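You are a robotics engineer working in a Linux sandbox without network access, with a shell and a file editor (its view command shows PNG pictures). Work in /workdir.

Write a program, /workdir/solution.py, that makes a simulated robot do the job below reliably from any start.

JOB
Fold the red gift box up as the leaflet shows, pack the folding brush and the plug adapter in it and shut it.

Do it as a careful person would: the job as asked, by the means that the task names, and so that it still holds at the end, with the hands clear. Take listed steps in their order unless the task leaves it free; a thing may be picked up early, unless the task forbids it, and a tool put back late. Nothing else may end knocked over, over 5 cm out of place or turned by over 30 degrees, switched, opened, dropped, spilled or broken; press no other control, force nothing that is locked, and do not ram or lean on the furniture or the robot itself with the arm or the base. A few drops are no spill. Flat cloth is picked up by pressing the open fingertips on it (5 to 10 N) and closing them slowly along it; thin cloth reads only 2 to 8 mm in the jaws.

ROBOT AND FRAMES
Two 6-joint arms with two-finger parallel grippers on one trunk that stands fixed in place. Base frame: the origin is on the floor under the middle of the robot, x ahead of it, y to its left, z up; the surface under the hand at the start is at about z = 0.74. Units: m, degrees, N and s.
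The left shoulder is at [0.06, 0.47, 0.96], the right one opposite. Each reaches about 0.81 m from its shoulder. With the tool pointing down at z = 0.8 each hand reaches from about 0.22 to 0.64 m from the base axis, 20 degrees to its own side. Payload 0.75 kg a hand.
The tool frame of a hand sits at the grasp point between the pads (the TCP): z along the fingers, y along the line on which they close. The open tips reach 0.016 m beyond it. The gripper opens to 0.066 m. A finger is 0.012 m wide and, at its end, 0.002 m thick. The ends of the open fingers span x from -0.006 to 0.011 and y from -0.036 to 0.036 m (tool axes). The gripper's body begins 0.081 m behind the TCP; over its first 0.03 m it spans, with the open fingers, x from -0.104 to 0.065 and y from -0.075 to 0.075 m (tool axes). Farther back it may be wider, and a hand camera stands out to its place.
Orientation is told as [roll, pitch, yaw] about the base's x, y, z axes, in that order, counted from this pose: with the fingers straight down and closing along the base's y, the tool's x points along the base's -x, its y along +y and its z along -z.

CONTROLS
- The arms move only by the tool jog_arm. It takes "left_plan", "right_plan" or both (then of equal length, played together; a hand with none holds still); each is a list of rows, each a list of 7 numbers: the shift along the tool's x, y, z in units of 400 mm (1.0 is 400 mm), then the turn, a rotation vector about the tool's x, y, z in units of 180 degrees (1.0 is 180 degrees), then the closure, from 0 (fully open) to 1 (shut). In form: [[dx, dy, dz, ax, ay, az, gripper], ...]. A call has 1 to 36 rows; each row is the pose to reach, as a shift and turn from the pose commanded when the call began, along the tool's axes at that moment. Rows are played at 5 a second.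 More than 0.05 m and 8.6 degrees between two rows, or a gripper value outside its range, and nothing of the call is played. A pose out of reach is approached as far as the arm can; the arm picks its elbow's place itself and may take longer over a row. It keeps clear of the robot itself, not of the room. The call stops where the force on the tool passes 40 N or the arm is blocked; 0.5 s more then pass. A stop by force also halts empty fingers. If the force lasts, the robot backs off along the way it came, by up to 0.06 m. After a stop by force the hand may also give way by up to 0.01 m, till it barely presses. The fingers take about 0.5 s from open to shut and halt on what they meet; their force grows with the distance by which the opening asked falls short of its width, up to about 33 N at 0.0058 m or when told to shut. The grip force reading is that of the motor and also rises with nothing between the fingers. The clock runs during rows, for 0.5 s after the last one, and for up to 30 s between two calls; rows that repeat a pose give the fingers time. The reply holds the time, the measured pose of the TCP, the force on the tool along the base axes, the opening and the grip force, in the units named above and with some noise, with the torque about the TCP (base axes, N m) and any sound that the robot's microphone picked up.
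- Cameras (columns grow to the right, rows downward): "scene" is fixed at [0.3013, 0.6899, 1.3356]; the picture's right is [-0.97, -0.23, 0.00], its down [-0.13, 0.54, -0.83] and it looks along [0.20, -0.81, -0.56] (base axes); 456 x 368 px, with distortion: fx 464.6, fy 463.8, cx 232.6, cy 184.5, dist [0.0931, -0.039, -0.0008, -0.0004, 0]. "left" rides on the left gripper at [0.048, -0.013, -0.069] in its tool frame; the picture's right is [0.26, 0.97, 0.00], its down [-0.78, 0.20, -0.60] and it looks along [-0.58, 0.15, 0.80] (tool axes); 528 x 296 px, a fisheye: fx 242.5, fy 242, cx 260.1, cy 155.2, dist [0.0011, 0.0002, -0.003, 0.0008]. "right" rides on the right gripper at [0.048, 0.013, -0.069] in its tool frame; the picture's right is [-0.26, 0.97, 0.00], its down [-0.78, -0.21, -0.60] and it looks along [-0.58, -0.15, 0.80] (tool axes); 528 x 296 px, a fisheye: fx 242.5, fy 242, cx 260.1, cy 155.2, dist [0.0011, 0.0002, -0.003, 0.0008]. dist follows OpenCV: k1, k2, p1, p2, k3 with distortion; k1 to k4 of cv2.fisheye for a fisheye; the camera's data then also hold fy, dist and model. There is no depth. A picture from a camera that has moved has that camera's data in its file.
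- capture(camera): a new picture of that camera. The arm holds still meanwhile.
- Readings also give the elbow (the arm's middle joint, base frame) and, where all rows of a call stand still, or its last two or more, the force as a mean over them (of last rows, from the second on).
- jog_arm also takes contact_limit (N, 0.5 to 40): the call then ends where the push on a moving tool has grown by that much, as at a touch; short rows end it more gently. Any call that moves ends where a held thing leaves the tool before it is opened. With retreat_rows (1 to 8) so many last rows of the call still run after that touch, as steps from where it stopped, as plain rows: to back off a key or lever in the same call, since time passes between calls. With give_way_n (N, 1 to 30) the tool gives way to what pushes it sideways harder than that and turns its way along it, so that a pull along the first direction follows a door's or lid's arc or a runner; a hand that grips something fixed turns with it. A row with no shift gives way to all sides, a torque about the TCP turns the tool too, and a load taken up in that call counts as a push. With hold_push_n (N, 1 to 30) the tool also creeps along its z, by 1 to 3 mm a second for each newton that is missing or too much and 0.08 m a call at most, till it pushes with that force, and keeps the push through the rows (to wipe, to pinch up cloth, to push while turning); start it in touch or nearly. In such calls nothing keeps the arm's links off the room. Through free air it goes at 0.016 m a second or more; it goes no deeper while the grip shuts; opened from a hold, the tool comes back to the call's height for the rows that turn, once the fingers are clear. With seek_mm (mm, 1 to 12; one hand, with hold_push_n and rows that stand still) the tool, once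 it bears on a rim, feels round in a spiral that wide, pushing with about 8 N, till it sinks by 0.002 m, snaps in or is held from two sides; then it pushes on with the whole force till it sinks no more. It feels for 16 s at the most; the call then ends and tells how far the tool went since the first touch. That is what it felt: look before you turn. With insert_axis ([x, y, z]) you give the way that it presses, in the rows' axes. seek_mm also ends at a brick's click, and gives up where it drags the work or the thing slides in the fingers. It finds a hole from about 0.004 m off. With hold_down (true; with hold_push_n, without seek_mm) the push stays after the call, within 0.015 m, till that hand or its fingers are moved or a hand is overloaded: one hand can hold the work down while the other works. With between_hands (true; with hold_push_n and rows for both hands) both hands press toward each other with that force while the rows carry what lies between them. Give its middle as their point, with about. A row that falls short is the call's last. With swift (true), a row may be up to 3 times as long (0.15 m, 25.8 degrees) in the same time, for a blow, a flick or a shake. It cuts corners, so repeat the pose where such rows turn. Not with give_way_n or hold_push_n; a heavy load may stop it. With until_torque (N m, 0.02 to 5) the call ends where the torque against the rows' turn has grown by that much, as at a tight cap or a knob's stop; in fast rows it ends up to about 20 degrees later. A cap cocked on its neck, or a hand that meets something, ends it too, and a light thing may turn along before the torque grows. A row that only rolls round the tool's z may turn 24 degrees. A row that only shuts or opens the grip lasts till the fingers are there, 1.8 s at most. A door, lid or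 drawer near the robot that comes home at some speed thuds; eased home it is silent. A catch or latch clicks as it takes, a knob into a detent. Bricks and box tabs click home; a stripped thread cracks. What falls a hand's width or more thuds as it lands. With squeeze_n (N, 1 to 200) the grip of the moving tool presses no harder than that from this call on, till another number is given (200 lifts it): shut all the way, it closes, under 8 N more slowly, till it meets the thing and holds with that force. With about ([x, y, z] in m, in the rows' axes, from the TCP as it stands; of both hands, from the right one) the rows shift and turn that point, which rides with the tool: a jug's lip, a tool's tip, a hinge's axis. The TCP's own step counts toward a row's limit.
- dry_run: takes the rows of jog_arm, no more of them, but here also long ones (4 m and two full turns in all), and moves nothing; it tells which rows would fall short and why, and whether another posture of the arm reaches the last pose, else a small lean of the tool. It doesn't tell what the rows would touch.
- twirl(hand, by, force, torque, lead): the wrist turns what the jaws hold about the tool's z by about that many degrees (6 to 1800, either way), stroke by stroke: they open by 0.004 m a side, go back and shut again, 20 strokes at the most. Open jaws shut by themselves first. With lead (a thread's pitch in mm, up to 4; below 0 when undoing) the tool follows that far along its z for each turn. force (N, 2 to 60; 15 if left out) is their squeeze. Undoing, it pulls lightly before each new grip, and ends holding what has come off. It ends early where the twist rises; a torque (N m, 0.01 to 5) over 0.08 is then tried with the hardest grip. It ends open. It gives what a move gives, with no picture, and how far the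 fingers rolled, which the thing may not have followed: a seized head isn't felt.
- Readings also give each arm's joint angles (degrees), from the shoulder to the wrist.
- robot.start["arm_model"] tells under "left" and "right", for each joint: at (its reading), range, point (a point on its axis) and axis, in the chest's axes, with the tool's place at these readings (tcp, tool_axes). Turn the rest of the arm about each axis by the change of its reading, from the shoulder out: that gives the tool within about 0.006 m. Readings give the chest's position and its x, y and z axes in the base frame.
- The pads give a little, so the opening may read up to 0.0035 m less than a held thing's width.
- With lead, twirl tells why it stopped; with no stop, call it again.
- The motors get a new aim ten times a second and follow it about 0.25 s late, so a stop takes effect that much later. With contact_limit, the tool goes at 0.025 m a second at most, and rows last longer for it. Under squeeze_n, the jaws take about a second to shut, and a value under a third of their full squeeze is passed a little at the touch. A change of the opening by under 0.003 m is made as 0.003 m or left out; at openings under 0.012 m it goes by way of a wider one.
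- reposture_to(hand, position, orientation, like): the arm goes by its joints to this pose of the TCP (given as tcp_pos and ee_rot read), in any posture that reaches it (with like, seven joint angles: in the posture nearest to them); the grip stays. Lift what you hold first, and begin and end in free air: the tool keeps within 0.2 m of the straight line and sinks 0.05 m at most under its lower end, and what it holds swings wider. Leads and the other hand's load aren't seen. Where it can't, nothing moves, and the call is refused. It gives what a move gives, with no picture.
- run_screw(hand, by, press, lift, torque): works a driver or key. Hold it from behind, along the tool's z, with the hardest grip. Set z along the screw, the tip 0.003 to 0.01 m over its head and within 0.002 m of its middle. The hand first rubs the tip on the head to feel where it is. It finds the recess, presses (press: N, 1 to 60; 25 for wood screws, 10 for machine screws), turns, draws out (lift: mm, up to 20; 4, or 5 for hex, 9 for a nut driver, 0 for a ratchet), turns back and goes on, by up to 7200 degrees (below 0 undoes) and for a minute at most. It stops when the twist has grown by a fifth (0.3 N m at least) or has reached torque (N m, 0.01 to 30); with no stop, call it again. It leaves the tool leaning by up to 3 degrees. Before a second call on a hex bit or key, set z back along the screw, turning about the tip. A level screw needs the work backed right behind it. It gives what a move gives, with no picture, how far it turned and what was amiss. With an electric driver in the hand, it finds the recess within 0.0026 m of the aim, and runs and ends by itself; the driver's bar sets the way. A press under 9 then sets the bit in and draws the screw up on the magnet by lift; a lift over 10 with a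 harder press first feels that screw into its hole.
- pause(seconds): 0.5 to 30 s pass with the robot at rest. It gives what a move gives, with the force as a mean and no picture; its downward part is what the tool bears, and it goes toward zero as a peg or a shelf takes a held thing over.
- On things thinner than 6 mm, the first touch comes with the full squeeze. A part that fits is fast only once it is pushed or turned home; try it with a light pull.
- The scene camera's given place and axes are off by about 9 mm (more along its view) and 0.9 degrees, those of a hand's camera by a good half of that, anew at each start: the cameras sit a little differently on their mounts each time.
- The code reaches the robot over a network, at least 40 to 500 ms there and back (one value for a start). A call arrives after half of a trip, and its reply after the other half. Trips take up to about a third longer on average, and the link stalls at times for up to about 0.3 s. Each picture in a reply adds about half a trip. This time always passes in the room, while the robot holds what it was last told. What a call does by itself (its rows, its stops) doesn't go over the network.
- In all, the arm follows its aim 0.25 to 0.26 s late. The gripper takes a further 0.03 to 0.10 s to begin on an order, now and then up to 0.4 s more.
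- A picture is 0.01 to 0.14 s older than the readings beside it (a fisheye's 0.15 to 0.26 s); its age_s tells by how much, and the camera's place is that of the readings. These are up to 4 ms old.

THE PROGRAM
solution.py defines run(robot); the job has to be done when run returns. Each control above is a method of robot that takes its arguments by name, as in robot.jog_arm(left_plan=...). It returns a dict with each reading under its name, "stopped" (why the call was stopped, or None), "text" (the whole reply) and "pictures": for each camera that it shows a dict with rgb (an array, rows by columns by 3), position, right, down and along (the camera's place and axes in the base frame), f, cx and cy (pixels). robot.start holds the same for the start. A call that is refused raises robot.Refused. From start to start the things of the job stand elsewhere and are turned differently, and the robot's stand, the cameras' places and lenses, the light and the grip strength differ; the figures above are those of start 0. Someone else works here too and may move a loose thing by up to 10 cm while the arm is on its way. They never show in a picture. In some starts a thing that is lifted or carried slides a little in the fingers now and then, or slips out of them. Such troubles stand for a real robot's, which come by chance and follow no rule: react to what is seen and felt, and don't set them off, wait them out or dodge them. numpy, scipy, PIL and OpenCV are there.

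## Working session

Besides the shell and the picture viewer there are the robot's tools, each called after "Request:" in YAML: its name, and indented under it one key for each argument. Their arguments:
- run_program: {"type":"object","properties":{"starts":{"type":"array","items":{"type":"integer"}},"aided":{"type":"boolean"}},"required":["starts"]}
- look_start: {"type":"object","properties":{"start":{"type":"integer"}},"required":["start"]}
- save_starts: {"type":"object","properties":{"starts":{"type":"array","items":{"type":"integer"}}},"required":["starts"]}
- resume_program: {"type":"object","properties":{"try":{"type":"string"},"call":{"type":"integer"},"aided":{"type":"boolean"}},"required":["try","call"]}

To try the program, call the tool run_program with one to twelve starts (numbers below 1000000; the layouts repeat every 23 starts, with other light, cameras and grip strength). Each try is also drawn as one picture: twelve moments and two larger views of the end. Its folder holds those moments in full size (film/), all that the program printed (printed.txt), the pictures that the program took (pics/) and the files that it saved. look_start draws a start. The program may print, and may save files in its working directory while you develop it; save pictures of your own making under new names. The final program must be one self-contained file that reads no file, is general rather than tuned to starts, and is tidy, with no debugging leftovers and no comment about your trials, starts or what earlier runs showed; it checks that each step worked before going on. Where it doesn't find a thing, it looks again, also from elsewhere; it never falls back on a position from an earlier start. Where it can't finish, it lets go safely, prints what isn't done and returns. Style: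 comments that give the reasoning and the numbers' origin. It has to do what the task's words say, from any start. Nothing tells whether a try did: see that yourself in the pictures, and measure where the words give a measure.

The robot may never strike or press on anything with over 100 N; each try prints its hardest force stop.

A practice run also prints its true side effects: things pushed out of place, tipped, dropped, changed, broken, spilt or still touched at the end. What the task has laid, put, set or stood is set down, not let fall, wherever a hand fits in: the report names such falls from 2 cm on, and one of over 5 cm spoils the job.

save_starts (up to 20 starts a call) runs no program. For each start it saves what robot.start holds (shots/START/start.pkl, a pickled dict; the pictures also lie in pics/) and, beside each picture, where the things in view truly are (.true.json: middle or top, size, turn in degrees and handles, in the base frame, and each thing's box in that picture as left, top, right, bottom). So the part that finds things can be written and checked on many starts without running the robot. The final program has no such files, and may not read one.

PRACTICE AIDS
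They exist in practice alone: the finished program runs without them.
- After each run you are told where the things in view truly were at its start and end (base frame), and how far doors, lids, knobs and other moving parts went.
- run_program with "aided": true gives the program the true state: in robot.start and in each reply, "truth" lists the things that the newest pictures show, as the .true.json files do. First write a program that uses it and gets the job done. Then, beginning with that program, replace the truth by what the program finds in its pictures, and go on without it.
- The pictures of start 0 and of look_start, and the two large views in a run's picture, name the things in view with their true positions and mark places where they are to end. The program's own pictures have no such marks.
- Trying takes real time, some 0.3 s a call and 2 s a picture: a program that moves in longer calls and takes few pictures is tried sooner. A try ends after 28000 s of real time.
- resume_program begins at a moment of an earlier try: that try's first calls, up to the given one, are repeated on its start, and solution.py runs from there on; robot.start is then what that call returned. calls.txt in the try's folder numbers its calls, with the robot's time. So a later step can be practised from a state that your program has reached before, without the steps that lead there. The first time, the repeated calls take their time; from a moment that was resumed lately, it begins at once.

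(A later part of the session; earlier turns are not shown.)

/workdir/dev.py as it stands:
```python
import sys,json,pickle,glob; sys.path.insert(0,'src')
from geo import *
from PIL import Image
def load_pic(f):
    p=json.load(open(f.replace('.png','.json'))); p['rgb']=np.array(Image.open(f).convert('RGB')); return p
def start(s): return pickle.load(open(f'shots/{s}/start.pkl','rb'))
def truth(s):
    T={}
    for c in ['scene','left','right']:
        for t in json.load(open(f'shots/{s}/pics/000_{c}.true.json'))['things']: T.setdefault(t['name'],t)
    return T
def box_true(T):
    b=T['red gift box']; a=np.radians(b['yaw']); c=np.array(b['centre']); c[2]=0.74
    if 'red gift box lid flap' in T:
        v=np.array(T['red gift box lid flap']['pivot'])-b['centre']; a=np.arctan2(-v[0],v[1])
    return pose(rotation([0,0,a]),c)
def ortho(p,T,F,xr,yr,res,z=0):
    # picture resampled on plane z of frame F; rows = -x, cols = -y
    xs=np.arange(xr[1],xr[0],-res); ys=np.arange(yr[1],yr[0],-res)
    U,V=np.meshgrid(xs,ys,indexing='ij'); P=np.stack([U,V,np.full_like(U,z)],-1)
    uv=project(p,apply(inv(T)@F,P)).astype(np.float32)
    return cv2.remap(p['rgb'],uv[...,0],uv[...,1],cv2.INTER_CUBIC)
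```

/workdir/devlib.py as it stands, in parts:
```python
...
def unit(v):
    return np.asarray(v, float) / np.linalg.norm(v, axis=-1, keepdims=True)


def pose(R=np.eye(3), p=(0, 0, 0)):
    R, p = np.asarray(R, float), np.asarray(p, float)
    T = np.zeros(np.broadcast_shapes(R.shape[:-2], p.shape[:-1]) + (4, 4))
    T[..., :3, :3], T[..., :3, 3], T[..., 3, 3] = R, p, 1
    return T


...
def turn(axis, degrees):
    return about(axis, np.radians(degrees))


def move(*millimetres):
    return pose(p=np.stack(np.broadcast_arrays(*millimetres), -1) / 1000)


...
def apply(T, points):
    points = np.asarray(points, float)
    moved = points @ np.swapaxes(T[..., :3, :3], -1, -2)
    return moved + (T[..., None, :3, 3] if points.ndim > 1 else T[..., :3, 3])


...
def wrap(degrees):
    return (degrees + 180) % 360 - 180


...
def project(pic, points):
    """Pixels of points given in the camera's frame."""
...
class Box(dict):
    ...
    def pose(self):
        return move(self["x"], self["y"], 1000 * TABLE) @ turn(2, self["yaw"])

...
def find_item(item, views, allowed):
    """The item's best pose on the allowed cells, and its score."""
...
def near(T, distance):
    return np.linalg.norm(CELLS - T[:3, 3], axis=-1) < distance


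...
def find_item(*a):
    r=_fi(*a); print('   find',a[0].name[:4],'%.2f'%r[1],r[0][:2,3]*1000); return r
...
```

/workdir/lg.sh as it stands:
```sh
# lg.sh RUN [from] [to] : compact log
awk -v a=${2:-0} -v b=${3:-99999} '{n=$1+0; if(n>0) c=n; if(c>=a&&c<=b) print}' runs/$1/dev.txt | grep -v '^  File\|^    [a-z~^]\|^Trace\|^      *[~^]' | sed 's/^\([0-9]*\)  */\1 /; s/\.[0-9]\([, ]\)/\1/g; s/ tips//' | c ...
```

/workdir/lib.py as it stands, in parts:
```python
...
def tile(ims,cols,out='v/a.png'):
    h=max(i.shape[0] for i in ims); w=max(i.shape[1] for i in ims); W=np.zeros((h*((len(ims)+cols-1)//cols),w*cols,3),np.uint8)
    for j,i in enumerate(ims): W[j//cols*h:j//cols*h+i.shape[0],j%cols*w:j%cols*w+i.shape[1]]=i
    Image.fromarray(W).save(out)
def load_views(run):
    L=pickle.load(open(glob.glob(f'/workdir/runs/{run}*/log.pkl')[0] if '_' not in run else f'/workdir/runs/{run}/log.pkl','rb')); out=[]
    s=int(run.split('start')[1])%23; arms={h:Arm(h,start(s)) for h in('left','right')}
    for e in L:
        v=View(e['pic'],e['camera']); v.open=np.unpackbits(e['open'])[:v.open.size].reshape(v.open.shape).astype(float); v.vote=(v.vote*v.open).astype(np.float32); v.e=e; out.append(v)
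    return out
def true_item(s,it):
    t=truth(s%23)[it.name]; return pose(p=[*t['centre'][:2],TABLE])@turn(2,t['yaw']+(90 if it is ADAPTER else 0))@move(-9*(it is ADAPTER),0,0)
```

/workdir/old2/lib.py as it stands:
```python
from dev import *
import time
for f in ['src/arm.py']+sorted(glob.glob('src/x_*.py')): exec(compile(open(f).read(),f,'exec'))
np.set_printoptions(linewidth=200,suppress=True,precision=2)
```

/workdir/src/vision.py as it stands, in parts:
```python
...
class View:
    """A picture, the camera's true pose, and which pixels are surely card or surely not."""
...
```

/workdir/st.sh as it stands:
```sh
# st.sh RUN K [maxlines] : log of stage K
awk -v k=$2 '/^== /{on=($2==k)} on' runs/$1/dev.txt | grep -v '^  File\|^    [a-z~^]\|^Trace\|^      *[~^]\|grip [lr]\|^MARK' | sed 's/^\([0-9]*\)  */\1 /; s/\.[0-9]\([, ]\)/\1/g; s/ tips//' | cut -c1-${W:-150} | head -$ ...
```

Request:
run_program:
  starts: [16,19,20,21,22,0]
  aided: true

```text
start 16: the program ran to its end; ended at 1660 s after 959 calls; force stops 0; side effects: gb adapter was dropped, not set down; plug adapter was let fall 7 cm into its place; picture: runs/099_start16/film.png
truly, at the start (base frame, m): red gift box middle [0.324, -0.165, 0.741], turned -3.0 degrees; folding brush middle [0.603, 0.085, 0.75], turned 20.0 degrees; red gift box inside top [0.324, -0.164, 0.743], turned -3.0 degrees; plug adapter middle [0.551, -0.192, 0.751], turned -168.0 degrees; red gift box wall top middle [0.318, -0.292, 0.741], turned to -0.0 degrees (shut 90.0, open 0.0); red gift box front wall middle [0.319, -0.26, 0.741], turned to -0.0 degrees (shut 90.0, open 0.0); red gift box inner wall middle [0.316, -0.324, 0.741], turned to -0.0 degrees (shut 90.0, open 0.0); red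 gift box right front ear middle [0.439, -0.263, 0.741], turned to -0.0 degrees (shut 90.0, open 0.0); red gift box right side middle [0.444, -0.171, 0.741], turned to -0.0 degrees (shut 90.0, open 0.0); red gift box lid flap middle [0.337, 0.105, 0.741], turned to -0.0 degrees (shut 90.0, open 0.0); red gift box lid middle [0.333, 0.02, 0.741], turned to -0.0 degrees (shut 90.0, open 0.0); red gift box left front ear middle [0.2, -0.252, 0.741], turned to -0.0 degrees (shut 90.0, open 0.0); red gift box right lid wing middle [0.441, 0.018, 0.741], turned to 0.0 degrees (shut 90.0, open 0.0); red gift box left lid wing middle [0.225, 0.028, 0.741], turned to 0.0 degrees (shut 90.0, open 0.0); short finger middle [0.465, 0.195, 0.76], turned -90.0 degrees; red gift box back wall middle [0.328, -0.07, 0.741], turned to -0.0 degrees (shut 90.0, open 0.0)
truly, at the end (base frame, m): red gift box middle [0.344, -0.009, 0.741], turned -50.0 degrees; folding brush middle [0.377, 0.015, 0.753], turned 131.0 degrees; red gift box inside top [0.345, -0.007, 0.743], turned -50.0 degrees; plug adapter middle [0.308, 0.001, 0.754], turned 148.0 degrees; red gift box left lid wing middle [0.396, 0.159, 0.834], turned to 71.1 degrees (shut 90.0, open 0.0); red gift box wall top middle [0.295, -0.05, 0.799], turned to 81.8 degrees (shut 90.0, open 0.0); red gift box lid flap middle [0.504, 0.127, 0.879], turned to 41.2 degrees (shut 90.0, open 0.0); red gift box inner wall middle [0.298, -0.047, 0.771], turned to 97.4 degrees (shut 90.0, open 0.0); red gift box front wall middle [0.293, -0.052, 0.77], turned to 89.6 degrees (shut 90.0, open 0.0); red gift box lid middle [0.465, 0.094, 0.817], turned to -0.2 degrees (shut 90.0, open 0.0); red gift box left back ear middle [0.353,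 0.081, 0.77], turned to 86.5 degrees (shut 90.0, open 0.0); red gift box right side middle [0.403, -0.079, 0.77], turned to 88.9 degrees (shut 90.0, open 0.0); red gift box left side middle [0.284, 0.062, 0.77], turned to 89.0 degrees (shut 90.0, open 0.0); red gift box right back ear middle [0.434, -0.014, 0.771], turned to 85.9 degrees (shut 90.0, open 0.0); red gift box right lid wing middle [0.517, 0.016, 0.834], turned to 72.7 degrees (shut 90.0, open 0.0); red gift box back wall middle [0.412, 0.049, 0.76], turned to 39.5 degrees (shut 90.0, open 0.0)
truly, parts that move: red gift box wall top turns from 90 (shut) to 0 (open) degrees: -0 at the start, -0.1 to 98.4 on the way, 81.8 at the end; red gift box front wall turns from 90 (shut) to 0 (open) degrees: -0 at the start, -0 to 90.5 on the way, 89.6 at the end; red gift box inner wall turns from 90 (shut) to 0 (open) degrees: -0 at the start, -0 to 106 on the way, 97.4 at the end; red gift box right front ear turns from 90 (shut) to 0 (open) degrees: -0 at the start, -20.1 to 150.7 on the way, 89.6 at the end; red gift box right side turns from 90 (shut) to 0 (open) degrees: -0 at the start, -0 to 145.4 on the way, 88.9 at the end; red gift box lid flap turns from 90 (shut) to 0 (open) degrees: -0 at the start, -5.2 to 132.1 on the way, 41.2 at the end; red gift box lid turns from 90 (shut) to 0 (open) degrees: -0 at the start, -1.7 to 7.2 on the way, -0.2 at the end; red gift box left front ear turns from 90 (shut) to 0 (open) degrees: -0 at the start, -31.2 to 149.5 on the way, 89.6 at the end

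start 19: the program ran to its end; ended at 1542 s after 852 calls; force stops 0; side effects: none; picture: runs/099_start19/film.png
truly, at the start (base frame, m): red gift box middle [0.427, -0.163, 0.741], turned 29.0 degrees; folding brush middle [0.594, 0.051, 0.75], turned 10.0 degrees; red gift box inside top [0.427, -0.162, 0.743], turned 29.0 degrees; plug adapter middle [0.693, -0.238, 0.751], turned 168.0 degrees; lamp lens middle [0.487, 0.635, 0.753], turned -90.0 degrees; small roller middle [0.487, 0.759, 0.771], turned -90.0 degrees; red gift box left front ear middle [0.367, -0.302, 0.741], turned to -0.0 degrees (shut 90.0, open 0.0); heat dial middle [0.487, 0.696, 0.748], turned -50.0 degrees; medium roller middle [0.559, 0.634, 0.771], turned -90.0 degrees; small roller middle [0.559, 0.696, 0.771], turned -90.0 degrees; red gift box left side middle [0.322, -0.221, 0.741], turned to -0.0 degrees (shut 90.0, open 0.0); red gift box front wall middle [0.473, -0.247, 0.741], turned to -0.0 degrees (shut 90.0, open 0.0); red gift box wall top middle [0.489, -0.275, 0.741], turned to -0.0 degrees (shut 90.0, open 0.0); medium roller middle [0.559, 0.759, 0.771], turned -90.0 degrees; red gift box inner wall middle [0.504, -0.302, 0.741], turned to -0.0 degrees (shut 90.0, open 0.0); air baffle middle [0.52, 0.535, 0.752], turned -90.0 degrees
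truly, at the end (base frame, m): red gift box right back ear middle [0.334, 0.103, 0.77], turned to 89.5 degrees (shut 90.0, open 0.0); red gift box left lid wing middle [0.367, -0.054, 0.777], turned to 88.2 degrees (shut 90.0, open 0.0); red gift box right lid wing middle [0.397, 0.119, 0.777], turned to 88.2 degrees (shut 90.0, open 0.0); red gift box left side middle [0.37, -0.059, 0.77], turned to 89.8 degrees (shut 90.0, open 0.0); red gift box left back ear middle [0.313, -0.019, 0.77], turned to 89.5 degrees (shut 90.0, open 0.0); red gift box lid middle [0.379, 0.033, 0.798], turned to 92.6 degrees (shut 90.0, open 0.0); red gift box right side middle [0.401, 0.122, 0.77], turned to 89.8 degrees (shut 90.0, open 0.0); red gift box back wall middle [0.319, 0.043, 0.77], turned to 87.8 degrees (shut 90.0, open 0.0); red gift box wall top middle [0.448, 0.021, 0.799], turned to 81.1 degrees (shut 90.0, open 0.0); red gift box inner wall middle [0.445, 0.021, 0.771], turned to 98.1 degrees (shut 90.0, open 0.0); red gift box front wall middle [0.452, 0.02, 0.77], turned to 89.6 degrees (shut 90.0, open 0.0); short finger middle [0.515, 0.195, 0.76], turned -90.0 degrees; long finger middle [0.515, 0.245, 0.766], turned -90.0 degrees; long finger middle [0.565, 0.195, 0.766], turned -90.0 degrees; short finger middle [0.565, 0.245, 0.76], turned -90.0 degrees; long finger middle [0.615, 0.195, 0.766], turned -90.0 degrees
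truly, parts that move: red gift box left front ear turns from 90 (shut) to 0 (open) degrees: -0 at the start, -36.8 to 149.2 on the way, 89.6 at the end; red gift box left side turns from 90 (shut) to 0 (open) degrees: -0 at the start, -0 to 150.8 on the way, 89.8 at the end; red gift box front wall turns from 90 (shut) to 0 (open) degrees: -0 at the start, -0 to 90.6 on the way, 89.6 at the end; red gift box wall top turns from 90 (shut) to 0 (open) degrees: -0 at the start, -0 to 98.4 on the way, 81.1 at the end; red gift box inner wall turns from 90 (shut) to 0 (open) degrees: -0 at the start, -0 to 109.6 on the way, 98.1 at the end; red gift box left back ear turns from 90 (shut) to 0 (open) degrees: 0 at the start, -37.1 to 149.9 on the way, 89.5 at the end; red gift box back wall turns from 90 (shut) to 0 (open) degrees: -0 at the start, -1.1 to 90.4 on the way, 87.8 at the end; red gift box left lid wing turns from 90 (shut) to 0 (open) degrees: 0 at the start, 0 to 125.4 on the way, 88.2 at the end

start 20: the program ran to its end; ended at 1586 s after 868 calls; force stops 0; side effects: none; picture: runs/099_start20/film.png
truly, at the start (base frame, m): red gift box middle [0.329, 0.0, 0.741], turned -11.0 degrees; folding brush middle [0.588, 0.161, 0.75], turned 27.0 degrees; red gift box inside top [0.329, 0.002, 0.743], turned -11.0 degrees; plug adapter middle [0.564, -0.081, 0.751], turned -33.0 degrees; red gift box wall top middle [0.304, -0.125, 0.741], turned to -0.0 degrees (shut 90.0, open 0.0); red gift box inner wall middle [0.298, -0.156, 0.741], turned to -0.0 degrees (shut 90.0, open 0.0); red gift box front wall middle [0.31, -0.093, 0.741], turned to -0.0 degrees (shut 90.0, open 0.0); red gift box right front ear middle [0.429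, -0.114, 0.741], turned to -0.0 degrees (shut 90.0, open 0.0); red gift box left front ear middle [0.193, -0.068, 0.741], turned to -0.0 degrees (shut 90.0, open 0.0); lamp lens middle [0.487, 0.735, 0.753], turned -90.0 degrees; red gift box right side middle [0.447, -0.023, 0.741], turned to -0.0 degrees (shut 90.0, open 0.0); heat dial middle [0.487, 0.796, 0.748], turned -50.0 degrees; small roller middle [0.487, 0.859, 0.771], turned -90.0 degrees; red gift box left side middle [0.211, 0.023, 0.741], turned to -0.0 degrees (shut 90.0, open 0.0); medium roller middle [0.559, 0.734, 0.771], turned -90.0 degrees; air baffle middle [0.52, 0.635, 0.752], turned -90.0 degrees
truly, at the end (base frame, m): red gift box right back ear middle [0.336, 0.102, 0.77], turned to 89.5 degrees (shut 90.0, open 0.0); red gift box left lid wing middle [0.369, -0.055, 0.777], turned to 88.2 degrees (shut 90.0, open 0.0); red gift box right lid wing middle [0.398, 0.117, 0.777], turned to 88.2 degrees (shut 90.0, open 0.0); red gift box left back ear middle [0.315, -0.021, 0.77], turned to 89.5 degrees (shut 90.0, open 0.0); red gift box left side middle [0.372, -0.06, 0.77], turned to 89.5 degrees (shut 90.0, open 0.0); red gift box lid middle [0.381, 0.031, 0.798], turned to 92.9 degrees (shut 90.0, open 0.0); red gift box right side middle [0.403, 0.121, 0.77], turned to 89.6 degrees (shut 90.0, open 0.0); red gift box back wall middle [0.321, 0.042, 0.77], turned to 87.8 degrees (shut 90.0, open 0.0); red gift box wall top middle [0.45, 0.02, 0.799], turned to 81.9 degrees (shut 90.0, open 0.0); red gift box inner wall middle [0.447, 0.02, 0.771], turned to 97.3 degrees (shut 90.0, open 0.0); red gift box front wall middle [0.454, 0.019, 0.77], turned to 89.6 degrees (shut 90.0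, open 0.0); short finger middle [0.515, 0.295, 0.76], turned -90.0 degrees; long finger middle [0.515, 0.345, 0.766], turned -90.0 degrees; long finger middle [0.565, 0.295, 0.766], turned -90.0 degrees; short finger middle [0.565, 0.345, 0.76], turned -90.0 degrees; long finger middle [0.615, 0.295, 0.766], turned -90.0 degrees
truly, parts that move: red gift box wall top turns from 90 (shut) to 0 (open) degrees: -0 at the start, -0.1 to 98.3 on the way, 81.9 at the end; red gift box inner wall turns from 90 (shut) to 0 (open) degrees: -0 at the start, -0 to 109.1 on the way, 97.3 at the end; red gift box front wall turns from 90 (shut) to 0 (open) degrees: -0 at the start, -2.9 to 90.5 on the way, 89.6 at the end; red gift box right front ear turns from 90 (shut) to 0 (open) degrees: -0 at the start, -38 to 149.7 on the way, 89.6 at the end; red gift box left front ear turns from 90 (shut) to 0 (open) degrees: -0 at the start, -32.1 to 149 on the way, 89.6 at the end; red gift box right side turns from 90 (shut) to 0 (open) degrees: -0 at the start, -0 to 151.4 on the way, 89.6 at the end; red gift box left side turns from 90 (shut) to 0 (open) degrees: -0 at the start, -0 to 149.7 on the way, 89.5 at the end; red gift box back wall turns from 90 (shut) to 0 (open) degrees: -0 at the start, -1.1 to 90.4 on the way, 87.8 at the end

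start 21: the program ran to its end; ended at 1432 s after 816 calls; force stops 0; side effects: none; picture: runs/099_start21/film.png
truly, at the start (base frame, m): red gift box middle [0.293, -0.144, 0.741], turned -26.0 degrees; folding brush middle [0.576, -0.116, 0.75], turned -120.0 degrees; red gift box inside top [0.294, -0.142, 0.743], turned -26.0 degrees; plug adapter middle [0.543, -0.233, 0.751], turned -168.0 degrees; red gift box left back ear middle [0.226, -0.008, 0.741], turned to 0.0 degrees (shut 90.0, open 0.0); red gift box back wall middle [0.335, -0.058, 0.741], turned to -0.0 degrees (shut 90.0, open 0.0); red gift box left lid wing middle [0.278, 0.073, 0.741], turned to 0.0 degrees (shut 90.0, open 0.0); red gift box lid middle [0.374, 0.023, 0.741], turned to -0.0 degrees (shut 90.0, open 0.0); red gift box left side middle [0.185, -0.091, 0.741], turned to -0.0 degrees (shut 90.0, open 0.0); red gift box lid flap middle [0.411, 0.1, 0.741], turned to -0.0 degrees (shut 90.0, open 0.0); red gift box right front ear middle [0.361, -0.279, 0.741], turned to -0.0 degrees (shut 90.0, open 0.0); red gift box right back ear middle [0.442, -0.112, 0.741], turned to 0.0 degrees (shut 90.0, open 0.0); red gift box right lid wing middle [0.473, -0.021, 0.741], turned to 0.0 degrees (shut 90.0, open 0.0); red gift box left front ear middle [0.145, -0.175, 0.741], turned to -0.0 degrees (shut 90.0, open 0.0); red gift box right side middle [0.402, -0.196, 0.741], turned to -0.0 degrees (shut 90.0, open 0.0); red gift box front wall middle [0.252, -0.229, 0.741], turned to -0.0 degrees (shut 90.0, open 0.0)
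truly, at the end (base frame, m): red gift box right back ear middle [0.328, 0.105, 0.77], turned to 89.5 degrees (shut 90.0, open 0.0); red gift box left lid wing middle [0.366, -0.052, 0.777], turned to 88.1 degrees (shut 90.0, open 0.0); red gift box right lid wing middle [0.39, 0.122, 0.777], turned to 88.1 degrees (shut 90.0, open 0.0); red gift box lid middle [0.375, 0.035, 0.798], turned to 92.5 degrees (shut 90.0, open 0.0); red gift box left back ear middle [0.311, -0.018, 0.77], turned to 89.5 degrees (shut 90.0, open 0.0); red gift box left side middle [0.369, -0.056, 0.77], turned to 89.3 degrees (shut 90.0, open 0.0); red gift box right side middle [0.395, 0.125, 0.77], turned to 89.3 degrees (shut 90.0, open 0.0); red gift box back wall middle [0.315, 0.044, 0.77], turned to 87.8 degrees (shut 90.0, open 0.0); red gift box wall top middle [0.445, 0.026, 0.799], turned to 82.8 degrees (shut 90.0, open 0.0); red gift box lid flap middle [0.437, 0.027, 0.774], turned to 87.3 degrees (shut 90.0, open 0.0); red gift box inner wall middle [0.441, 0.026, 0.771], turned to 96.4 degrees (shut 90.0, open 0.0); red gift box front wall middle [0.448, 0.025, 0.77], turned to 89.5 degrees (shut 90.0, open 0.0); short finger middle [0.465, 0.245, 0.76], turned -90.0 degrees; long finger middle [0.465, 0.295, 0.766], turned -90.0 degrees; long finger middle [0.515, 0.245, 0.766], turned -90.0 degrees; short finger middle [0.515, 0.295, 0.76], turned -90.0 degrees
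truly, parts that move: red gift box left back ear turns from 90 (shut) to 0 (open) degrees: 0 at the start, -40.8 to 149.4 on the way, 89.5 at the end; red gift box back wall turns from 90 (shut) to 0 (open) degrees: -0 at the start, -2.6 to 90.4 on the way, 87.8 at the end; red gift box left lid wing turns from 90 (shut) to 0 (open) degrees: 0 at the start, 0 to 133.8 on the way, 88.1 at the end; red gift box lid turns from 90 (shut) to 0 (open) degrees: -0 at the start, -3.3 to 92.5 on the way, 92.5 at the end; red gift box left side turns from 90 (shut) to 0 (open) degrees: -0 at the start, -0 to 152 on the way, 89.3 at the end; red gift box lid flap turns from 90 (shut) to 0 (open) degrees: -0 at the start, -4.9 to 133.1 on the way, 87.3 at the end; red gift box right front ear turns from 90 (shut) to 0 (open) degrees: -0 at the start, -39.7 to 148.8 on the way, 89.6 at the end; red gift box right back ear turns from 90 (shut) to 0 (open) degrees: 0 at the start, -40 to 150.6 on the way, 89.5 at the end

start 22: the program ran to its end; ended at 1592 s after 858 calls; force stops 0; side effects: none; picture: runs/099_start22/film.png
truly, at the start (base frame, m): red gift box middle [0.357, -0.088, 0.741], turned 37.0 degrees; folding brush middle [0.66, 0.152, 0.75], turned 73.0 degrees; red gift box inside top [0.356, -0.087, 0.743], turned 37.0 degrees; plug adapter middle [0.616, -0.172, 0.751], turned -158.0 degrees; red gift box left front ear middle [0.318, -0.234, 0.741], turned to -0.0 degrees (shut 90.0, open 0.0); red gift box front wall middle [0.415, -0.164, 0.741], turned to -0.0 degrees (shut 90.0, open 0.0); red gift box wall top middle [0.435, -0.189, 0.741], turned to -0.0 degrees (shut 90.0, open 0.0); red gift box left side middle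 [0.262, -0.161, 0.741], turned to 0.0 degrees (shut 90.0, open 0.0); red gift box inner wall middle [0.454, -0.214, 0.741], turned to -0.0 degrees (shut 90.0, open 0.0); red gift box right lid wing middle [0.329, 0.127, 0.741], turned to 0.0 degrees (shut 90.0, open 0.0); red gift box right back ear middle [0.397, 0.058, 0.741], turned to 0.0 degrees (shut 90.0, open 0.0); red gift box lid middle [0.245, 0.059, 0.741], turned to -0.0 degrees (shut 90.0, open 0.0); red gift box back wall middle [0.3, -0.012, 0.741], turned to -0.0 degrees (shut 90.0, open 0.0); red gift box lid flap middle [0.193, 0.127, 0.741], turned to -0.0 degrees (shut 90.0, open 0.0); red gift box left back ear middle [0.206, -0.087, 0.741], turned to 0.0 degrees (shut 90.0, open 0.0); red gift box right front ear middle [0.509, -0.089, 0.741], turned to -0.0 degrees (shut 90.0, open 0.0)
truly, at the end (base frame, m): red gift box right back ear middle [0.331, 0.092, 0.77], turned to 89.5 degrees (shut 90.0, open 0.0); red gift box left lid wing middle [0.366, -0.065, 0.776], turned to 88.2 degrees (shut 90.0, open 0.0); red gift box right lid wing middle [0.393, 0.108, 0.776], turned to 88.2 degrees (shut 90.0, open 0.0); red gift box left back ear middle [0.312, -0.031, 0.77], turned to 89.5 degrees (shut 90.0, open 0.0); red gift box left side middle [0.37, -0.07, 0.77], turned to 89.7 degrees (shut 90.0, open 0.0); red gift box lid middle [0.377, 0.022, 0.797], turned to 93.7 degrees (shut 90.0, open 0.0); red gift box right side middle [0.399, 0.111, 0.77], turned to 89.6 degrees (shut 90.0, open 0.0); red gift box back wall middle [0.317, 0.031, 0.77], turned to 87.8 degrees (shut 90.0, open 0.0); red gift box wall top middle [0.447, 0.011, 0.799], turned to 81.2 degrees (shut 90.0, open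 0.0); red gift box inner wall middle [0.443, 0.011, 0.771], turned to 98.0 degrees (shut 90.0, open 0.0); red gift box front wall middle [0.45, 0.01, 0.77], turned to 89.6 degrees (shut 90.0, open 0.0); short finger middle [0.515, 0.295, 0.76], turned -90.0 degrees; long finger middle [0.515, 0.345, 0.766], turned -90.0 degrees; long finger middle [0.565, 0.295, 0.766], turned -90.0 degrees; short finger middle [0.565, 0.345, 0.76], turned -90.0 degrees; long finger middle [0.615, 0.295, 0.766], turned -90.0 degrees
truly, parts that move: red gift box left front ear turns from 90 (shut) to 0 (open) degrees: -0 at the start, -27.9 to 149.8 on the way, 89.6 at the end; red gift box front wall turns from 90 (shut) to 0 (open) degrees: -0 at the start, -1.1 to 90.5 on the way, 89.6 at the end; red gift box wall top turns from 90 (shut) to 0 (open) degrees: -0 at the start, -0.2 to 98.4 on the way, 81.2 at the end; red gift box left side turns from 90 (shut) to 0 (open) degrees: 0 at the start, 0 to 148.6 on the way, 89.7 at the end; red gift box inner wall turns from 90 (shut) to 0 (open) degrees: -0 at the start, -0 to 109.1 on the way, 98 at the end; red gift box right lid wing turns from 90 (shut) to 0 (open) degrees: 0 at the start, 0 to 123.9 on the way, 88.2 at the end; red gift box right back ear turns from 90 (shut) to 0 (open) degrees: 0 at the start, -36.9 to 148.6 on the way, 89.5 at the end; red gift box lid turns from 90 (shut) to 0 (open) degrees: -0 at the start, -1 to 93.7 on the way, 93.7 at the end

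start 0: the program ran to its end; ended at 1546 s after 883 calls; force stops 0; side effects: none; picture: runs/099_start0/film.png
truly, at the start (base frame, m): red gift box middle [0.3, -0.108, 0.741], turned -17.0 degrees; folding brush middle [0.602, 0.066, 0.75], turned 158.0 degrees; red gift box inside top [0.3, -0.107, 0.743], turned -17.0 degrees; plug adapter middle [0.5, -0.222, 0.751], turned -4.0 degrees; red gift box lid middle [0.353, 0.069, 0.741], turned to -0.0 degrees (shut 90.0, open 0.0); red gift box lid flap middle [0.377, 0.151, 0.741], turned to -0.0 degrees (shut 90.0, open 0.0); red gift box back wall middle [0.327, -0.017, 0.741], turned to -0.0 degrees (shut 90.0, open 0.0); red gift box left lid wing middle [0.25, 0.103, 0.741], turned to 0.0 degrees (shut 90.0, open 0.0); red gift box right lid wing middle [0.457, 0.041, 0.741], turned to 0.0 degrees (shut 90.0, open 0.0); short finger middle [0.465, 0.195, 0.76], turned -90.0 degrees; red gift box right front ear middle [0.388, -0.231, 0.741], turned to -0.0 degrees (shut 90.0, open 0.0); red gift box left back ear middle [0.211, 0.015, 0.741], turned to 0.0 degrees (shut 90.0, open 0.0); red gift box right back ear middle [0.441, -0.054, 0.741], turned to 0.0 degrees (shut 90.0, open 0.0); long finger middle [0.465, 0.245, 0.766], turned -90.0 degrees; long finger middle [0.515, 0.195, 0.766], turned -90.0 degrees; red gift box inner wall middle [0.254, -0.26, 0.741], turned to -0.0 degrees (shut 90.0, open 0.0)
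truly, at the end (base frame, m): red gift box right back ear middle [0.328, 0.094, 0.77], turned to 89.5 degrees (shut 90.0, open 0.0); red gift box left lid wing middle [0.366, -0.063, 0.777], turned to 88.2 degrees (shut 90.0, open 0.0); red gift box right lid wing middle [0.39, 0.111, 0.777], turned to 88.2 degrees (shut 90.0, open 0.0); red gift box left back ear middle [0.311, -0.029, 0.77], turned to 89.5 degrees (shut 90.0, open 0.0); red gift box left side middle [0.37, -0.067, 0.77], turned to 89.9 degrees (shut 90.0, open 0.0); red gift box lid middle [0.375, 0.025, 0.798], turned to 92.5 degrees (shut 90.0, open 0.0); red gift box right side middle [0.395, 0.114, 0.77], turned to 89.8 degrees (shut 90.0, open 0.0); red gift box back wall middle [0.315, 0.033, 0.77], turned to 87.8 degrees (shut 90.0, open 0.0); red gift box wall top middle [0.445, 0.015, 0.799], turned to 80.4 degrees (shut 90.0, open 0.0); short finger middle [0.465, 0.195, 0.76], turned -90.0 degrees; red gift box inner wall middle [0.441, 0.015, 0.772], turned to 98.7 degrees (shut 90.0, open 0.0); red gift box front wall middle [0.448, 0.014, 0.77], turned to 89.6 degrees (shut 90.0, open 0.0); long finger middle [0.465, 0.245, 0.766], turned -90.0 degrees; long finger middle [0.515, 0.195, 0.766], turned -90.0 degrees; short finger middle [0.515, 0.245, 0.76], turned -90.0 degrees; long finger middle [0.565, 0.195, 0.766], turned -90.0 degrees
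truly, parts that move: red gift box lid turns from 90 (shut) to 0 (open) degrees: -0 at the start, -2.1 to 92.5 on the way, 92.5 at the end; red gift box lid flap turns from 90 (shut) to 0 (open) degrees: -0 at the start, -5.4 to 132.2 on the way, 87.3 at the end; red gift box back wall turns from 90 (shut) to 0 (open) degrees: -0 at the start, -1.2 to 90.4 on the way, 87.8 at the end; red gift box left lid wing turns from 90 (shut) to 0 (open) degrees: 0 at the start, 0 to 135.4 on the way, 88.2 at the end; red gift box right lid wing turns from 90 (shut) to 0 (open) degrees: 0 at the start, 0 to 126.1 on the way, 88.2 at the end; red gift box right front ear turns from 90 (shut) to 0 (open) degrees: -0 at the start, -37.8 to 150.4 on the way, 89.6 at the end; red gift box left back ear turns from 90 (shut) to 0 (open) degrees: 0 at the start, -28.2 to 149.2 on the way, 89.5 at the end; red gift box right back ear turns from 90 (shut) to 0 (open) degrees: 0 at the start, -38.1 to 148.8 on the way, 89.5 at the end
```

```bash
cd /workdir && sh st.sh 099_start16 8 200 | cut -c1-130 | tail -48; for s in 19 20 21 22 0; do echo $s; grep -E "Starting|NOTE|Trouble" runs/099_start$s/dev.txt | grep -v click | cut -c1-140; done
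```

```text
803 look 0.033 0.033 0.033 0.033 (445 -170 -49.2) back=38 flap=41 RW=73 LW=71 | err -4 -1 -0 
803 shifted (445 -170 -49.2) back=38 flap=41 RW=73 LW=71 | err -4 -1 -0 
803 station R 
 find plug 0.21 [407.   44.8]
810 r off 1,0,-1 -151,102,7 -183,44,6 F -0,2,1 gap 65 (449 -169 -49.2) back=40 flap~41 RW~73 LW=71
811 r off 1,-3,-7 -167,69,0 -167,69,0 F 1,-1,1 gap 0 (449 -169 -49.2) back=40 flap~41 RW~73 LW=71
Starting the step over: the plug adapter was missed.
812 r off 1,-2,-7 -163,77,0 -171,63,0 F -2,6,1 gap 16 (449 -169 -49.2) back=40 flap~41 RW~73 LW=71
813 r off 1,-0,-1 -166,81,46 -174,67,46 F -0,0,-3 gap 16 (449 -169 -49.2) back=40 flap=41 RW~73 LW=71
820 look 0.033 0.033 0.033 0.033 (444 -170 -49.2) back=38 flap=41 RW=73 LW=71 | err -5 -1 -0 
 find plug 0.36 [ 463 -127.9]
 find plug 0.32 [ 463 -129. ]
 find plug 0.55 [ 413 -150.3]
853 glance r 0.000 0 1 0 
854 r off -0,0,0 78,-3,15 99,-3,15 F 1,2,2 gap 20 (449 -169 -49.1) back=40 flap~41 RW=73 LW~71
855 r off 0,0,-1 88,-3,13 90,-3,13 F 1,3,2 gap 2 (449 -168 -49.2) back=40 flap~41 RW=73 LW~71
856 r off 1,0,-0 88,-3,14 90,-3,14 F 0,-7,1 gap 2 (403 -100 -49.3) back=40 flap~41 RW=73 LW~71
857 r off -0,0,-0 80,-3,14 101,-3,14 F -1,-7,1 gap 21 (403 -100 -49.3) back=40 flap~41 RW=73 LW~71
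858 r off 0,-0,-0 80,-3,72 101,-3,72 F 0,-1,-3 gap 21 (403 -100 -49.4) back=40 flap~41 RW=73 LW~71
864 look 0.014 0.014 (399 -101 -49.3) back=38 lid=2 flap=42 RW=73 LW=71 | err -4 -1 0 
864 shifted (399 -101 -49.3) back=38 lid=2 flap=42 RW=73 LW=71 | err -4 -1 0 
867 glance r 0.000 0 -0 -0 
868 r off 0,-0,0 -1,-80,15 -1,-54,15 F 1,1,1 gap 26 (403 -100 -49.4) back=40 flap~41 RW~73 LW=71
869 r off 1,-1,-1 -1,-72,13 -1,-63,13 F 1,-4,1 gap 8 (403 -100 -49.4) back=40 flap~41 RW~73 LW=71
870 r off 1,-1,-1 -1,-72,13 -1,-63,13 F 1,-4,2 gap 8 (403 -100 -49.3) back=40 flap~41 RW~73 LW=71
871 r off 1,-1,-1 -1,-71,14 -1,-63,14 F 3,-6,1 gap 8 (344 -9 -49.7) back=40 flap=41 RW~73 LW=71
872 r off -0,0,-0 -1,-80,14 -1,-54,14 F -2,6,-3 gap 26 (344 -9 -49.7) back=40 flap=41 RW~73 LW=71
873 r off 0,-0,0 -1,-81,73 -1,-55,73 F 0,-0,-4 gap 26 (344 -9 -49.7) back=40 flap=41 RW~73 LW~71
879 look 0.005 0.005 (340 -9 -49.8) back=38 lid=2 flap=39 RW=73 LW=71 | err -4 -1 -0 
879 shifted (340 -9 -49.8) back=38 lid=2 flap=39 RW=73 LW=71 | err -4 -1 -0 
879 station R 
 find plug 0.34 [ 317.  -132.3]
884 r off 0,-0,0 124,-55,7 180,-21,7 F -1,1,2 gap 65 (344 -9 -49.7) back=40 flap~41 RW=73 LW=71
885 r off 0,-2,-2 152,-40,5 152,-40,5 F -1,-1,2 gap 0 (344 -9 -49.7) back=40 flap~41 RW=73 LW=71
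Starting the step over: the plug adapter was missed.
886 r off 1,-2,-3 146,-44,4 160,-36,4 F -0,1,1 gap 16 (344 -9 -49.7) back=40 flap~41 RW=73 LW=71
887 r off 0,1,0 147,-44,47 161,-35,47 F -1,7,-4 gap 16 (344 -9 -49.6) back=40 flap~41 RW=73 LW=71
892 look 0.005 0.005 (340 -9 -49.8) back=38 lid=2 flap=39 RW=72 LW=71 | err -4 -0 -0 
 find plug 0.31 [312 -41.7]
 find plug 0.32 [385  -5.6]
 find plug 0.23 [542 579.3]
 find plug 0.53 [310  10. ]
947 station R 
 find plug 0.69 [357  31.3]
Starting the step over: the plug adapter is not where it was.
952 r off -1,1,0 -66,-28,92 -4,-8,92 F -3,7,-2 gap 65 (344 -9 -49.7) back=40 flap~41 RW~73 LW=71
959 look 0.005 0.005 (340 -9 -49.8) back=38 lid=2 flap=41 RW=73 LW=71 | err -4 -0 0 
devlib.Trouble: it did not work with: plug adapter
19
    430 NOTE stopped in row 2 (right hand): the held thing left the tool; the commanded pose is now the measured one
Starting the step over: the right arm cannot follow its path.
20
    509 NOTE stopped in row 2 (right hand): the held thing left the tool; the commanded pose is now the measured one
    510 NOTE stopped in row 6 (right hand): the held thing left the tool; the commanded pose is now the measured one
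    512 NOTE stopped in row 3 (right hand): the held thing left the tool; the commanded pose is now the measured one
    514 NOTE stopped in row 3 (right hand): the held thing left the tool; the commanded pose is now the measured one
    515 NOTE stopped in row 1 (right hand): the held thing left the tool; the commanded pose is now the measured one
21
    436 NOTE stopped in row 3 (right hand): the held thing left the tool; the commanded pose is now the measured one
22
    447 NOTE stopped in row 2 (right hand): the held thing left the tool; the commanded pose is now the measured one
Starting the step over: the folding brush was missed.
Starting the step over: the left arm has no free way.
0
    756 NOTE stopped in row 9 (right hand): the held thing left the tool; the commanded pose is now the measured one
Starting the step over: the arm was stopped: stopped in row 9 (right hand): the held thing left the tool; the commanded pose is now the meas
```

```bash
cd /workdir && sh st.sh 099_start16 8 200 | cut -c1-110 | sed 's/RW[~=].*//' | head -62 | tail -42; sh lg.sh 099_start0 750 775 | cut -c1-110 | sed 's/RW[~=].*//'
```

```text
677 l off 0,-1,0 -4,60,88 -4,13,88 F -0,1,-3 gap 47 (311 -8 -0.0) back=42 flap~41 
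 find fold 0.76 [306.  29.]
684 look 0.005 0.005 (308 -8 0.2) back=40 lid=4 flap=41 
 find plug 0.51 [ 545 -187.7]
687 station R 
 find plug 0.50 [ 546 -181.7]
691 r off 2,-1,4 241,-142,7 233,-207,7 F 0,-0,5 gap 65 (311 -8 0.0) back~42 flap=41 
692 r off 2,-1,4 241,-146,7 234,-202,7 F 2,1,8 gap 57 (311 -8 0.0) back~42 flap=41 
693 r off 2,-1,4 241,-146,7 234,-202,7 F 3,1,8 gap 57 (311 -8 0.0) back~42 flap=41 
694 r off 2,-1,0 240,-146,24 233,-203,24 F 2,1,-4 gap 57 (311 -8 0.0) back~42 flap=41 
695 r off -1,1,0 -34,15,85 -33,-40,92 F 4,9,-2 gap 56 (311 -8 0.0) back=42 flap~41 
697 r off 1,5,16 -32,17,21 -31,-38,28 F -2,-1,19 gap 56 (311 -8 0.0) back=42 flap=41 
698 r off 1,6,16 -31,18,22 -31,-37,28 F -1,-1,18 gap 56 (311 -7 0.1) back=42 flap=41 
699 r off 0,-0,0 -32,11,85 -32,-44,92 F 0,-0,-4 gap 56 (311 -7 0.1) back=42 flap=41 
 find plug 0.61 [268 -19. ]
706 look 0.005 0.005 (308 -7 0.2) back=40 lid=4 flap=41 
 find plug 0.63 [269 -21. ]
714 glance l 0.001 -2 -0 -0 
715 l off 1,0,0 77,0,15 96,0,15 F 0,-1,2 gap 18 (311 -7 0.1) back=42 flap~41 
716 l off -1,3,-6 86,2,9 89,2,9 F -7,10,1 gap 2 (308 -7 0.5) back=42 flap~41 
717 l off -0,1,-1 87,2,13 89,2,13 F 5,-6,-4 gap 2 (313 107 0.9) back=41 flap~41 
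718 l off -1,2,0 77,3,15 96,3,15 F 2,-3,-3 gap 19 (313 107 1.4) back=41 flap~41 
719 l off 0,0,0 78,2,73 97,2,73 F 0,-0,-4 gap 19 (313 107 1.4) back=41 flap~41 
725 look 0.003 0.003 (310 107 1.5) back=39 lid=4 flap=42 
725 shifted (310 107 1.5) back=39 lid=4 flap=42 
725 station L 
 find plug 0.40 [199 -56.8]
Starting the step over: the plug adapter is not where it was.
731 l off 1,-0,0 -14,-120,92 -79,-133,92 F 1,-1,-2 gap 65 (313 107 1.3) back=41 flap~41 
738 look 0.003 0.003 (310 107 1.6) back=38 lid=5 flap=42 
 find plug 0.24 [284  81.4]
 find plug 0.43 [275  97.4]
749 glance l 0.001 -2 -0 -0 
750 l off 1,0,-0 76,0,14 96,0,14 F 2,-0,2 gap 19 (313 107 1.4) back=41 flap~41 
751 l off -0,1,-1 86,1,13 89,1,13 F 3,-2,2 gap 2 (311 107 1.2) back=40 flap~41 
752 l off -1,1,-0 86,0,14 88,0,14 F -8,9,1 gap 2 (365 48 -9.0) back=40 flap~41 
753 l off 0,-0,-1 78,0,14 98,0,14 F 9,-7,-3 gap 20 (365 48 -9.0) back=40 flap~41 
754 l off 0,1,-0 78,1,72 98,0,72 F 0,-1,-3 gap 20 (365 48 -9.0) back=40 flap~41 
760 look 0.002 0.002 (361 49 -9.3) back=38 lid=3 flap=42 
760 shifted (361 49 -9.3) back=38 lid=3 flap=42 
763 glance r 0.000 -0 -1 0 
764 r off -0,1,1 -4,-78,16 -4,-50,16 F -0,1,2 gap 28 (365 48 -9.0) back=40 flap=41 
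752 r off -0,-1,-1 159,-226,3 224,-235,3 F 1,-1,2 gap 66 (305 -4 0.7) back=42 flap=41 
753 r off -1,-1,-2 173,-229,1 209,-234,1 F 0,0,3 gap 37 (305 -4 0.7) back=42 flap=41 
754 r off -1,-1,-2 173,-229,1 209,-234,1 F 0,0,3 gap 37 (305 -4 0.7) back=42 flap=41 
754 grip r off -1,-1,-2 173,-229,1 209,-234,1 F 0,0,3 gap 37 (305 -4 0.7) back=42 flap=41 
755 r off 0,-1,-1 173,-229,22 210,-234,23 F -0,-1,-4 gap 37 (305 -4 0.7) back=42 flap=41 
 756 NOTE stopped in row 9 (right hand): the held thing left the tool; the commanded pose is now the measured 
756 r off 0,0,0 54,-63,113 54,-63,113 F -1,-3,-0 gap 0 (305 -4 0.6) back=42 flap=41 
Starting the step over: the arm was stopped: stopped in row 9 (right hand): the held thing left the tool; the 
757 r off 1,1,1 51,-54,113 58,-69,114 F -3,-5,-1 gap 15 (305 -4 0.6) back=42 flap=41 
758 r off 1,2,7 52,-50,159 59,-64,160 F 0,-1,-4 gap 15 (305 -4 0.6) back=42 flap=41 
763 look 0.007 0.007 (306 -5 0.9) back=39 lid=6 flap=41 
 find plug 0.66 [ 352 -151.8]
768 station L 
 find plug 0.76 [ 353 -150.4]
772 l off -0,-1,0 18,-164,7 77,-136,13 F -5,10,2 gap 65 (305 -4 0.7) back=42 flap~41 
773 l off 1,-3,1 32,-160,9 66,-144,12 F -1,2,2 gap 37 (305 -4 0.7) back=42 flap~41 
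774 l off 1,-3,1 32,-160,9 66,-144,12 F -1,0,2 gap 37 (305 -4 0.7) back=42 flap~41 
774 grip l off 1,-3,1 32,-160,9 66,-144,12 F -1,0,2 gap 37 (305 -4 0.7) back=42 flap~41 
775 l off 2,0,-2 33,-157,26 67,-141,29 F 4,-11,-3 gap 37 (305 -4 0.7) back=42 flap~41 
```

```bash
cd /workdir && cat > t.py <<'E'
from lib import *
def show(v,it,T,k=5,r=45):
    c=project(v.pic,apply(inv(v.camera),T[:3,3][None]))[0]; x0,y0=int(max(c[0]-r,0)),int(max(c[1]-r,0))
    im=cv2.resize(v.pic['rgb'][y0:y0+2*r,x0:x0+2*r],None,fx=k,fy=k,interpolation=cv2.INTER_CUBIC)
    L,W,H=np.array(it.size)/2000*(1,1,2)
    for P in ([(-L,-W,H),(L,-W,H),(L,W,H),(-L,W,H),(-L,-W,H)],[(L,.009,H/2),(.041,.009,H/2)],[(L,-.009,H/2),(.041,-.009,H/2)]):
        uv=(project(v.pic,apply(inv(v.camera)@T,np.array(P)))-(x0,y0)+.5)*k
        cv2.polylines(im,[uv.round().astype(np.int32)],False,(255,0,0),1)
    return im
if __name__=='__main__':
    V=load_views('099_start16'); ims=[]
    T0=true_item(16,ADAPTER)
    for v in V:
        if 684<v.e['call']<692:
            T,s=find_item(ADAPTER,[v],near(T0,.13)); print(v.e['call'],s,T[:3,3],np.degrees(np.arctan2(T[1,0],T[0,0])),'true',T0[:3,3],np.degrees(np.arctan2(T0[1,0],T0[0,0]))); ims.append(show(v,ADAPTER,T))
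    tile(ims,3)
E
python t.py
```

```text
687 0.5139251668055533 [ 0.55 -0.19  0.74] -2.0000000000000218 true [ 0.55 -0.18  0.74] -78.0
690 0.4994340883392531 [ 0.55 -0.18  0.74] -7.000000000000009 true [ 0.55 -0.18  0.74] -78.0
```

View /workdir/v/a.png

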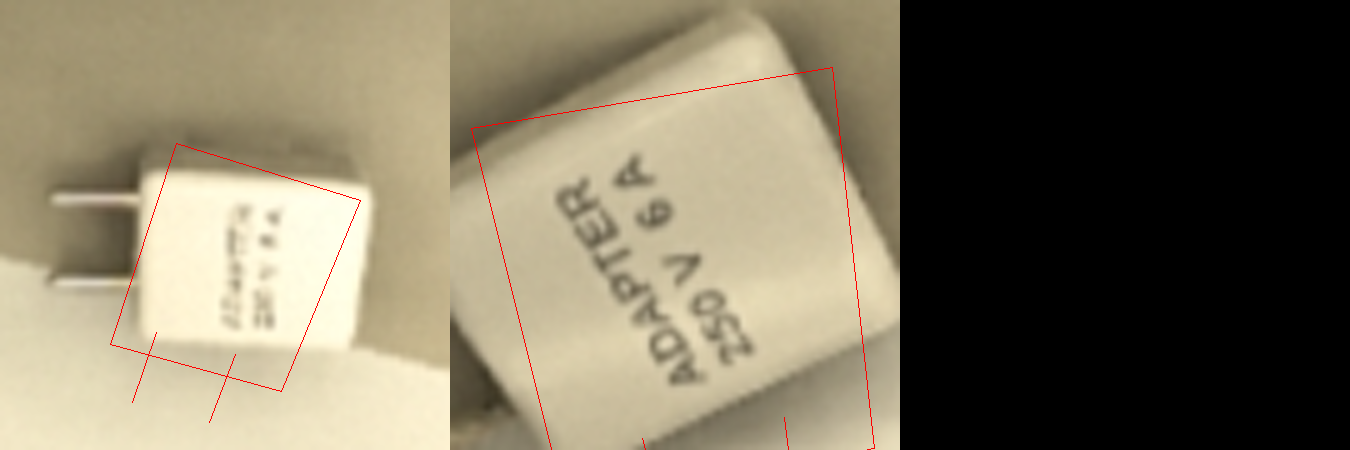

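```bash
cd /workdir && cat > t1.py <<'E'
# dataset of close adapter views
from lib import *
D=[]
for run in sorted(glob.glob('runs/089_*')+glob.glob('runs/094_*')+glob.glob('runs/099_*')+glob.glob('runs/09[0-3]_*')):
    if not glob.glob(run+'/log.pkl'): continue
    L=pickle.load(open(run+'/log.pkl','rb')); n=0
    for e in L:
        t=[t for t in e['truth'] if t['name']=='plug adapter']
        if not t or not e['pic']['arm'] or e['call']<90: continue
        t=t[0]; c=np.array(t['centre'])
        if c[2]>.756 or t.get('tilt'): continue
        T=pose(p=[*c[:2],c[2]-.011])@turn(2,t['yaw']+90)@move(-9,0,0)
        p=apply(inv(e['camera']),T[:3,3]); uv=project(e['pic'],p[None])[0]
        ang=np.degrees(np.arccos(unit(e['camera'][:3,3]-T[:3,3])[2]))
        if np.linalg.norm(p)<.31 and ang<50 and np.hypot(uv[0]-260,uv[1]-130)<95:
            D.append((run[5:],e,T)); n+=1
    print(run[5:],n,end='; ')
pickle.dump(D,open('v/adapter.pkl','wb')); print(len(D))
E
python t1.py; cat > t2.py <<'E'
from lib import *
import t as TT
D=pickle.load(open('v/adapter.pkl','rb'))
def mk(e):
    v=View(e['pic'],e['camera']); v.open=np.unpackbits(e['open'])[:v.open.size].reshape(v.open.shape).astype(float); return v
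def ev(quiet=False):
    bad=[]; S=[]; t0=time.time(); E=[]
    for run,e,T0 in D:
        v=mk(e); T,s=find_item(ADAPTER,[v],near(T0,.13))
        dy=wrap(np.degrees(np.arctan2(T[1,0],T[0,0])-np.arctan2(T0[1,0],T0[0,0]))); d180=(dy+90)%180-90; d=np.linalg.norm((T-T0)[:2,3])*1000
        if abs(d180)>8 or d>14: bad.append((run,e['call'],v,T)); print('%s/%d s%.2f yaw%.0f d%.0f'%(run[:3]+run[9:],e['call'],s,dy,d),end='; ')
        else: S.append(s); E.append((abs(d180),abs(dy)>90))
    print('\nbad',len(bad),'of',len(D),'scores',np.percentile(S,[0,5,25,50]),'yaw err',np.mean(E,0),'t',(time.time()-t0)/len(D))
    if bad: tile([TT.show(v,ADAPTER,T,2,60) for _,_,v,T in bad[:18]],6)
if __name__=='__main__': ev()
E
python t2.py; grep -n "def brightness" -A8 src/room.py; grep -n "def at" -A8 src/vision.py
```

```text
089_start11 4; 089_start4 7; 089_start5 5; 089_start6 4; 089_start7 5; 089_start9 5; 090_start4 0; 091_start4 0; 092_start4 0; 093_start4 0; 094_start13 5; 094_start14 6; 094_start15 6; 094_start16 1; 094_start17 6; 094_start18 4; 099_start0 6; 099_start16 8; 099_start19 8; 099_start20 5; 099_start21 5; 099_start22 6; 96
08911/824 s0.52 yaw97 d65; 0894/773 s0.62 yaw-25 d69; 0894/854 s0.31 yaw82 d70; 0895/823 s0.37 yaw-12 d64; 0896/790 s0.40 yaw164 d37; 0897/378 s0.32 yaw-178 d42; 0897/809 s0.34 yaw73 d62; 0899/892 s0.39 yaw-6 d49; 09413/703 s0.34 yaw119 d116; 09413/756 s0.55 yaw16 d74; 09413/781 s0.46 yaw170 d66; 09414/805 s0.34 yaw88 d67; 09415/699 s0.42 yaw22 d9; 09416/102 s0.31 yaw166 d8; 09417/771 s0.43 yaw160 d39; 09418/828 s0.37 yaw1 d50; 0990/439 s0.43 yaw-16 d97; 0990/876 s0.35 yaw-98 d62; 09916/687 s0.51 yaw76 d6; 09916/690 s0.50 yaw71 d3; 09916/763 s0.46 yaw38 d102; 09916/867 s0.56 yaw-98 d76; 09916/951 s0.69 yaw60 d50; 09919/845 s0.37 yaw144 d23; 09920/861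 s0.33 yaw80 d76; 09921/809 s0.35 yaw-51 d27; 09922/769 s0.45 yaw29 d63; 
bad 27 of 96 scores [0.41 0.47 0.56 0.61] yaw err [2.95 0.13] t 0.10848150153954823
15:def brightness(view):
16-    return np.log(view.rgb[..., 1:].mean(2) + 10)
17-
18-
19-def greenness(view):
20-    """0.07 to 0.25 on the green mat, over 0.45 on the brush, under 0.025 on the rest."""
21-    green = (view.rgb[..., 1] - view.rgb[..., 0]) / (view.rgb[..., 1] + 25)
22-    # The lightest things, table and paper, are white: what they show is the camera's cast.
23-    light = view.rgb.min(2)
61:    def at(self, image, points):
62-        """An image's values at a table of points of the room; NaN where they aren't seen."""
63-        uv, seen = self.pixels(points)
64-        return np.where(seen, sample(image, uv), np.nan)
65-
66-
67-def panel_frames(box, camera):
68-    return inv(camera) @ box.pose @ np.array(list(box.frames().values()))
69-
```

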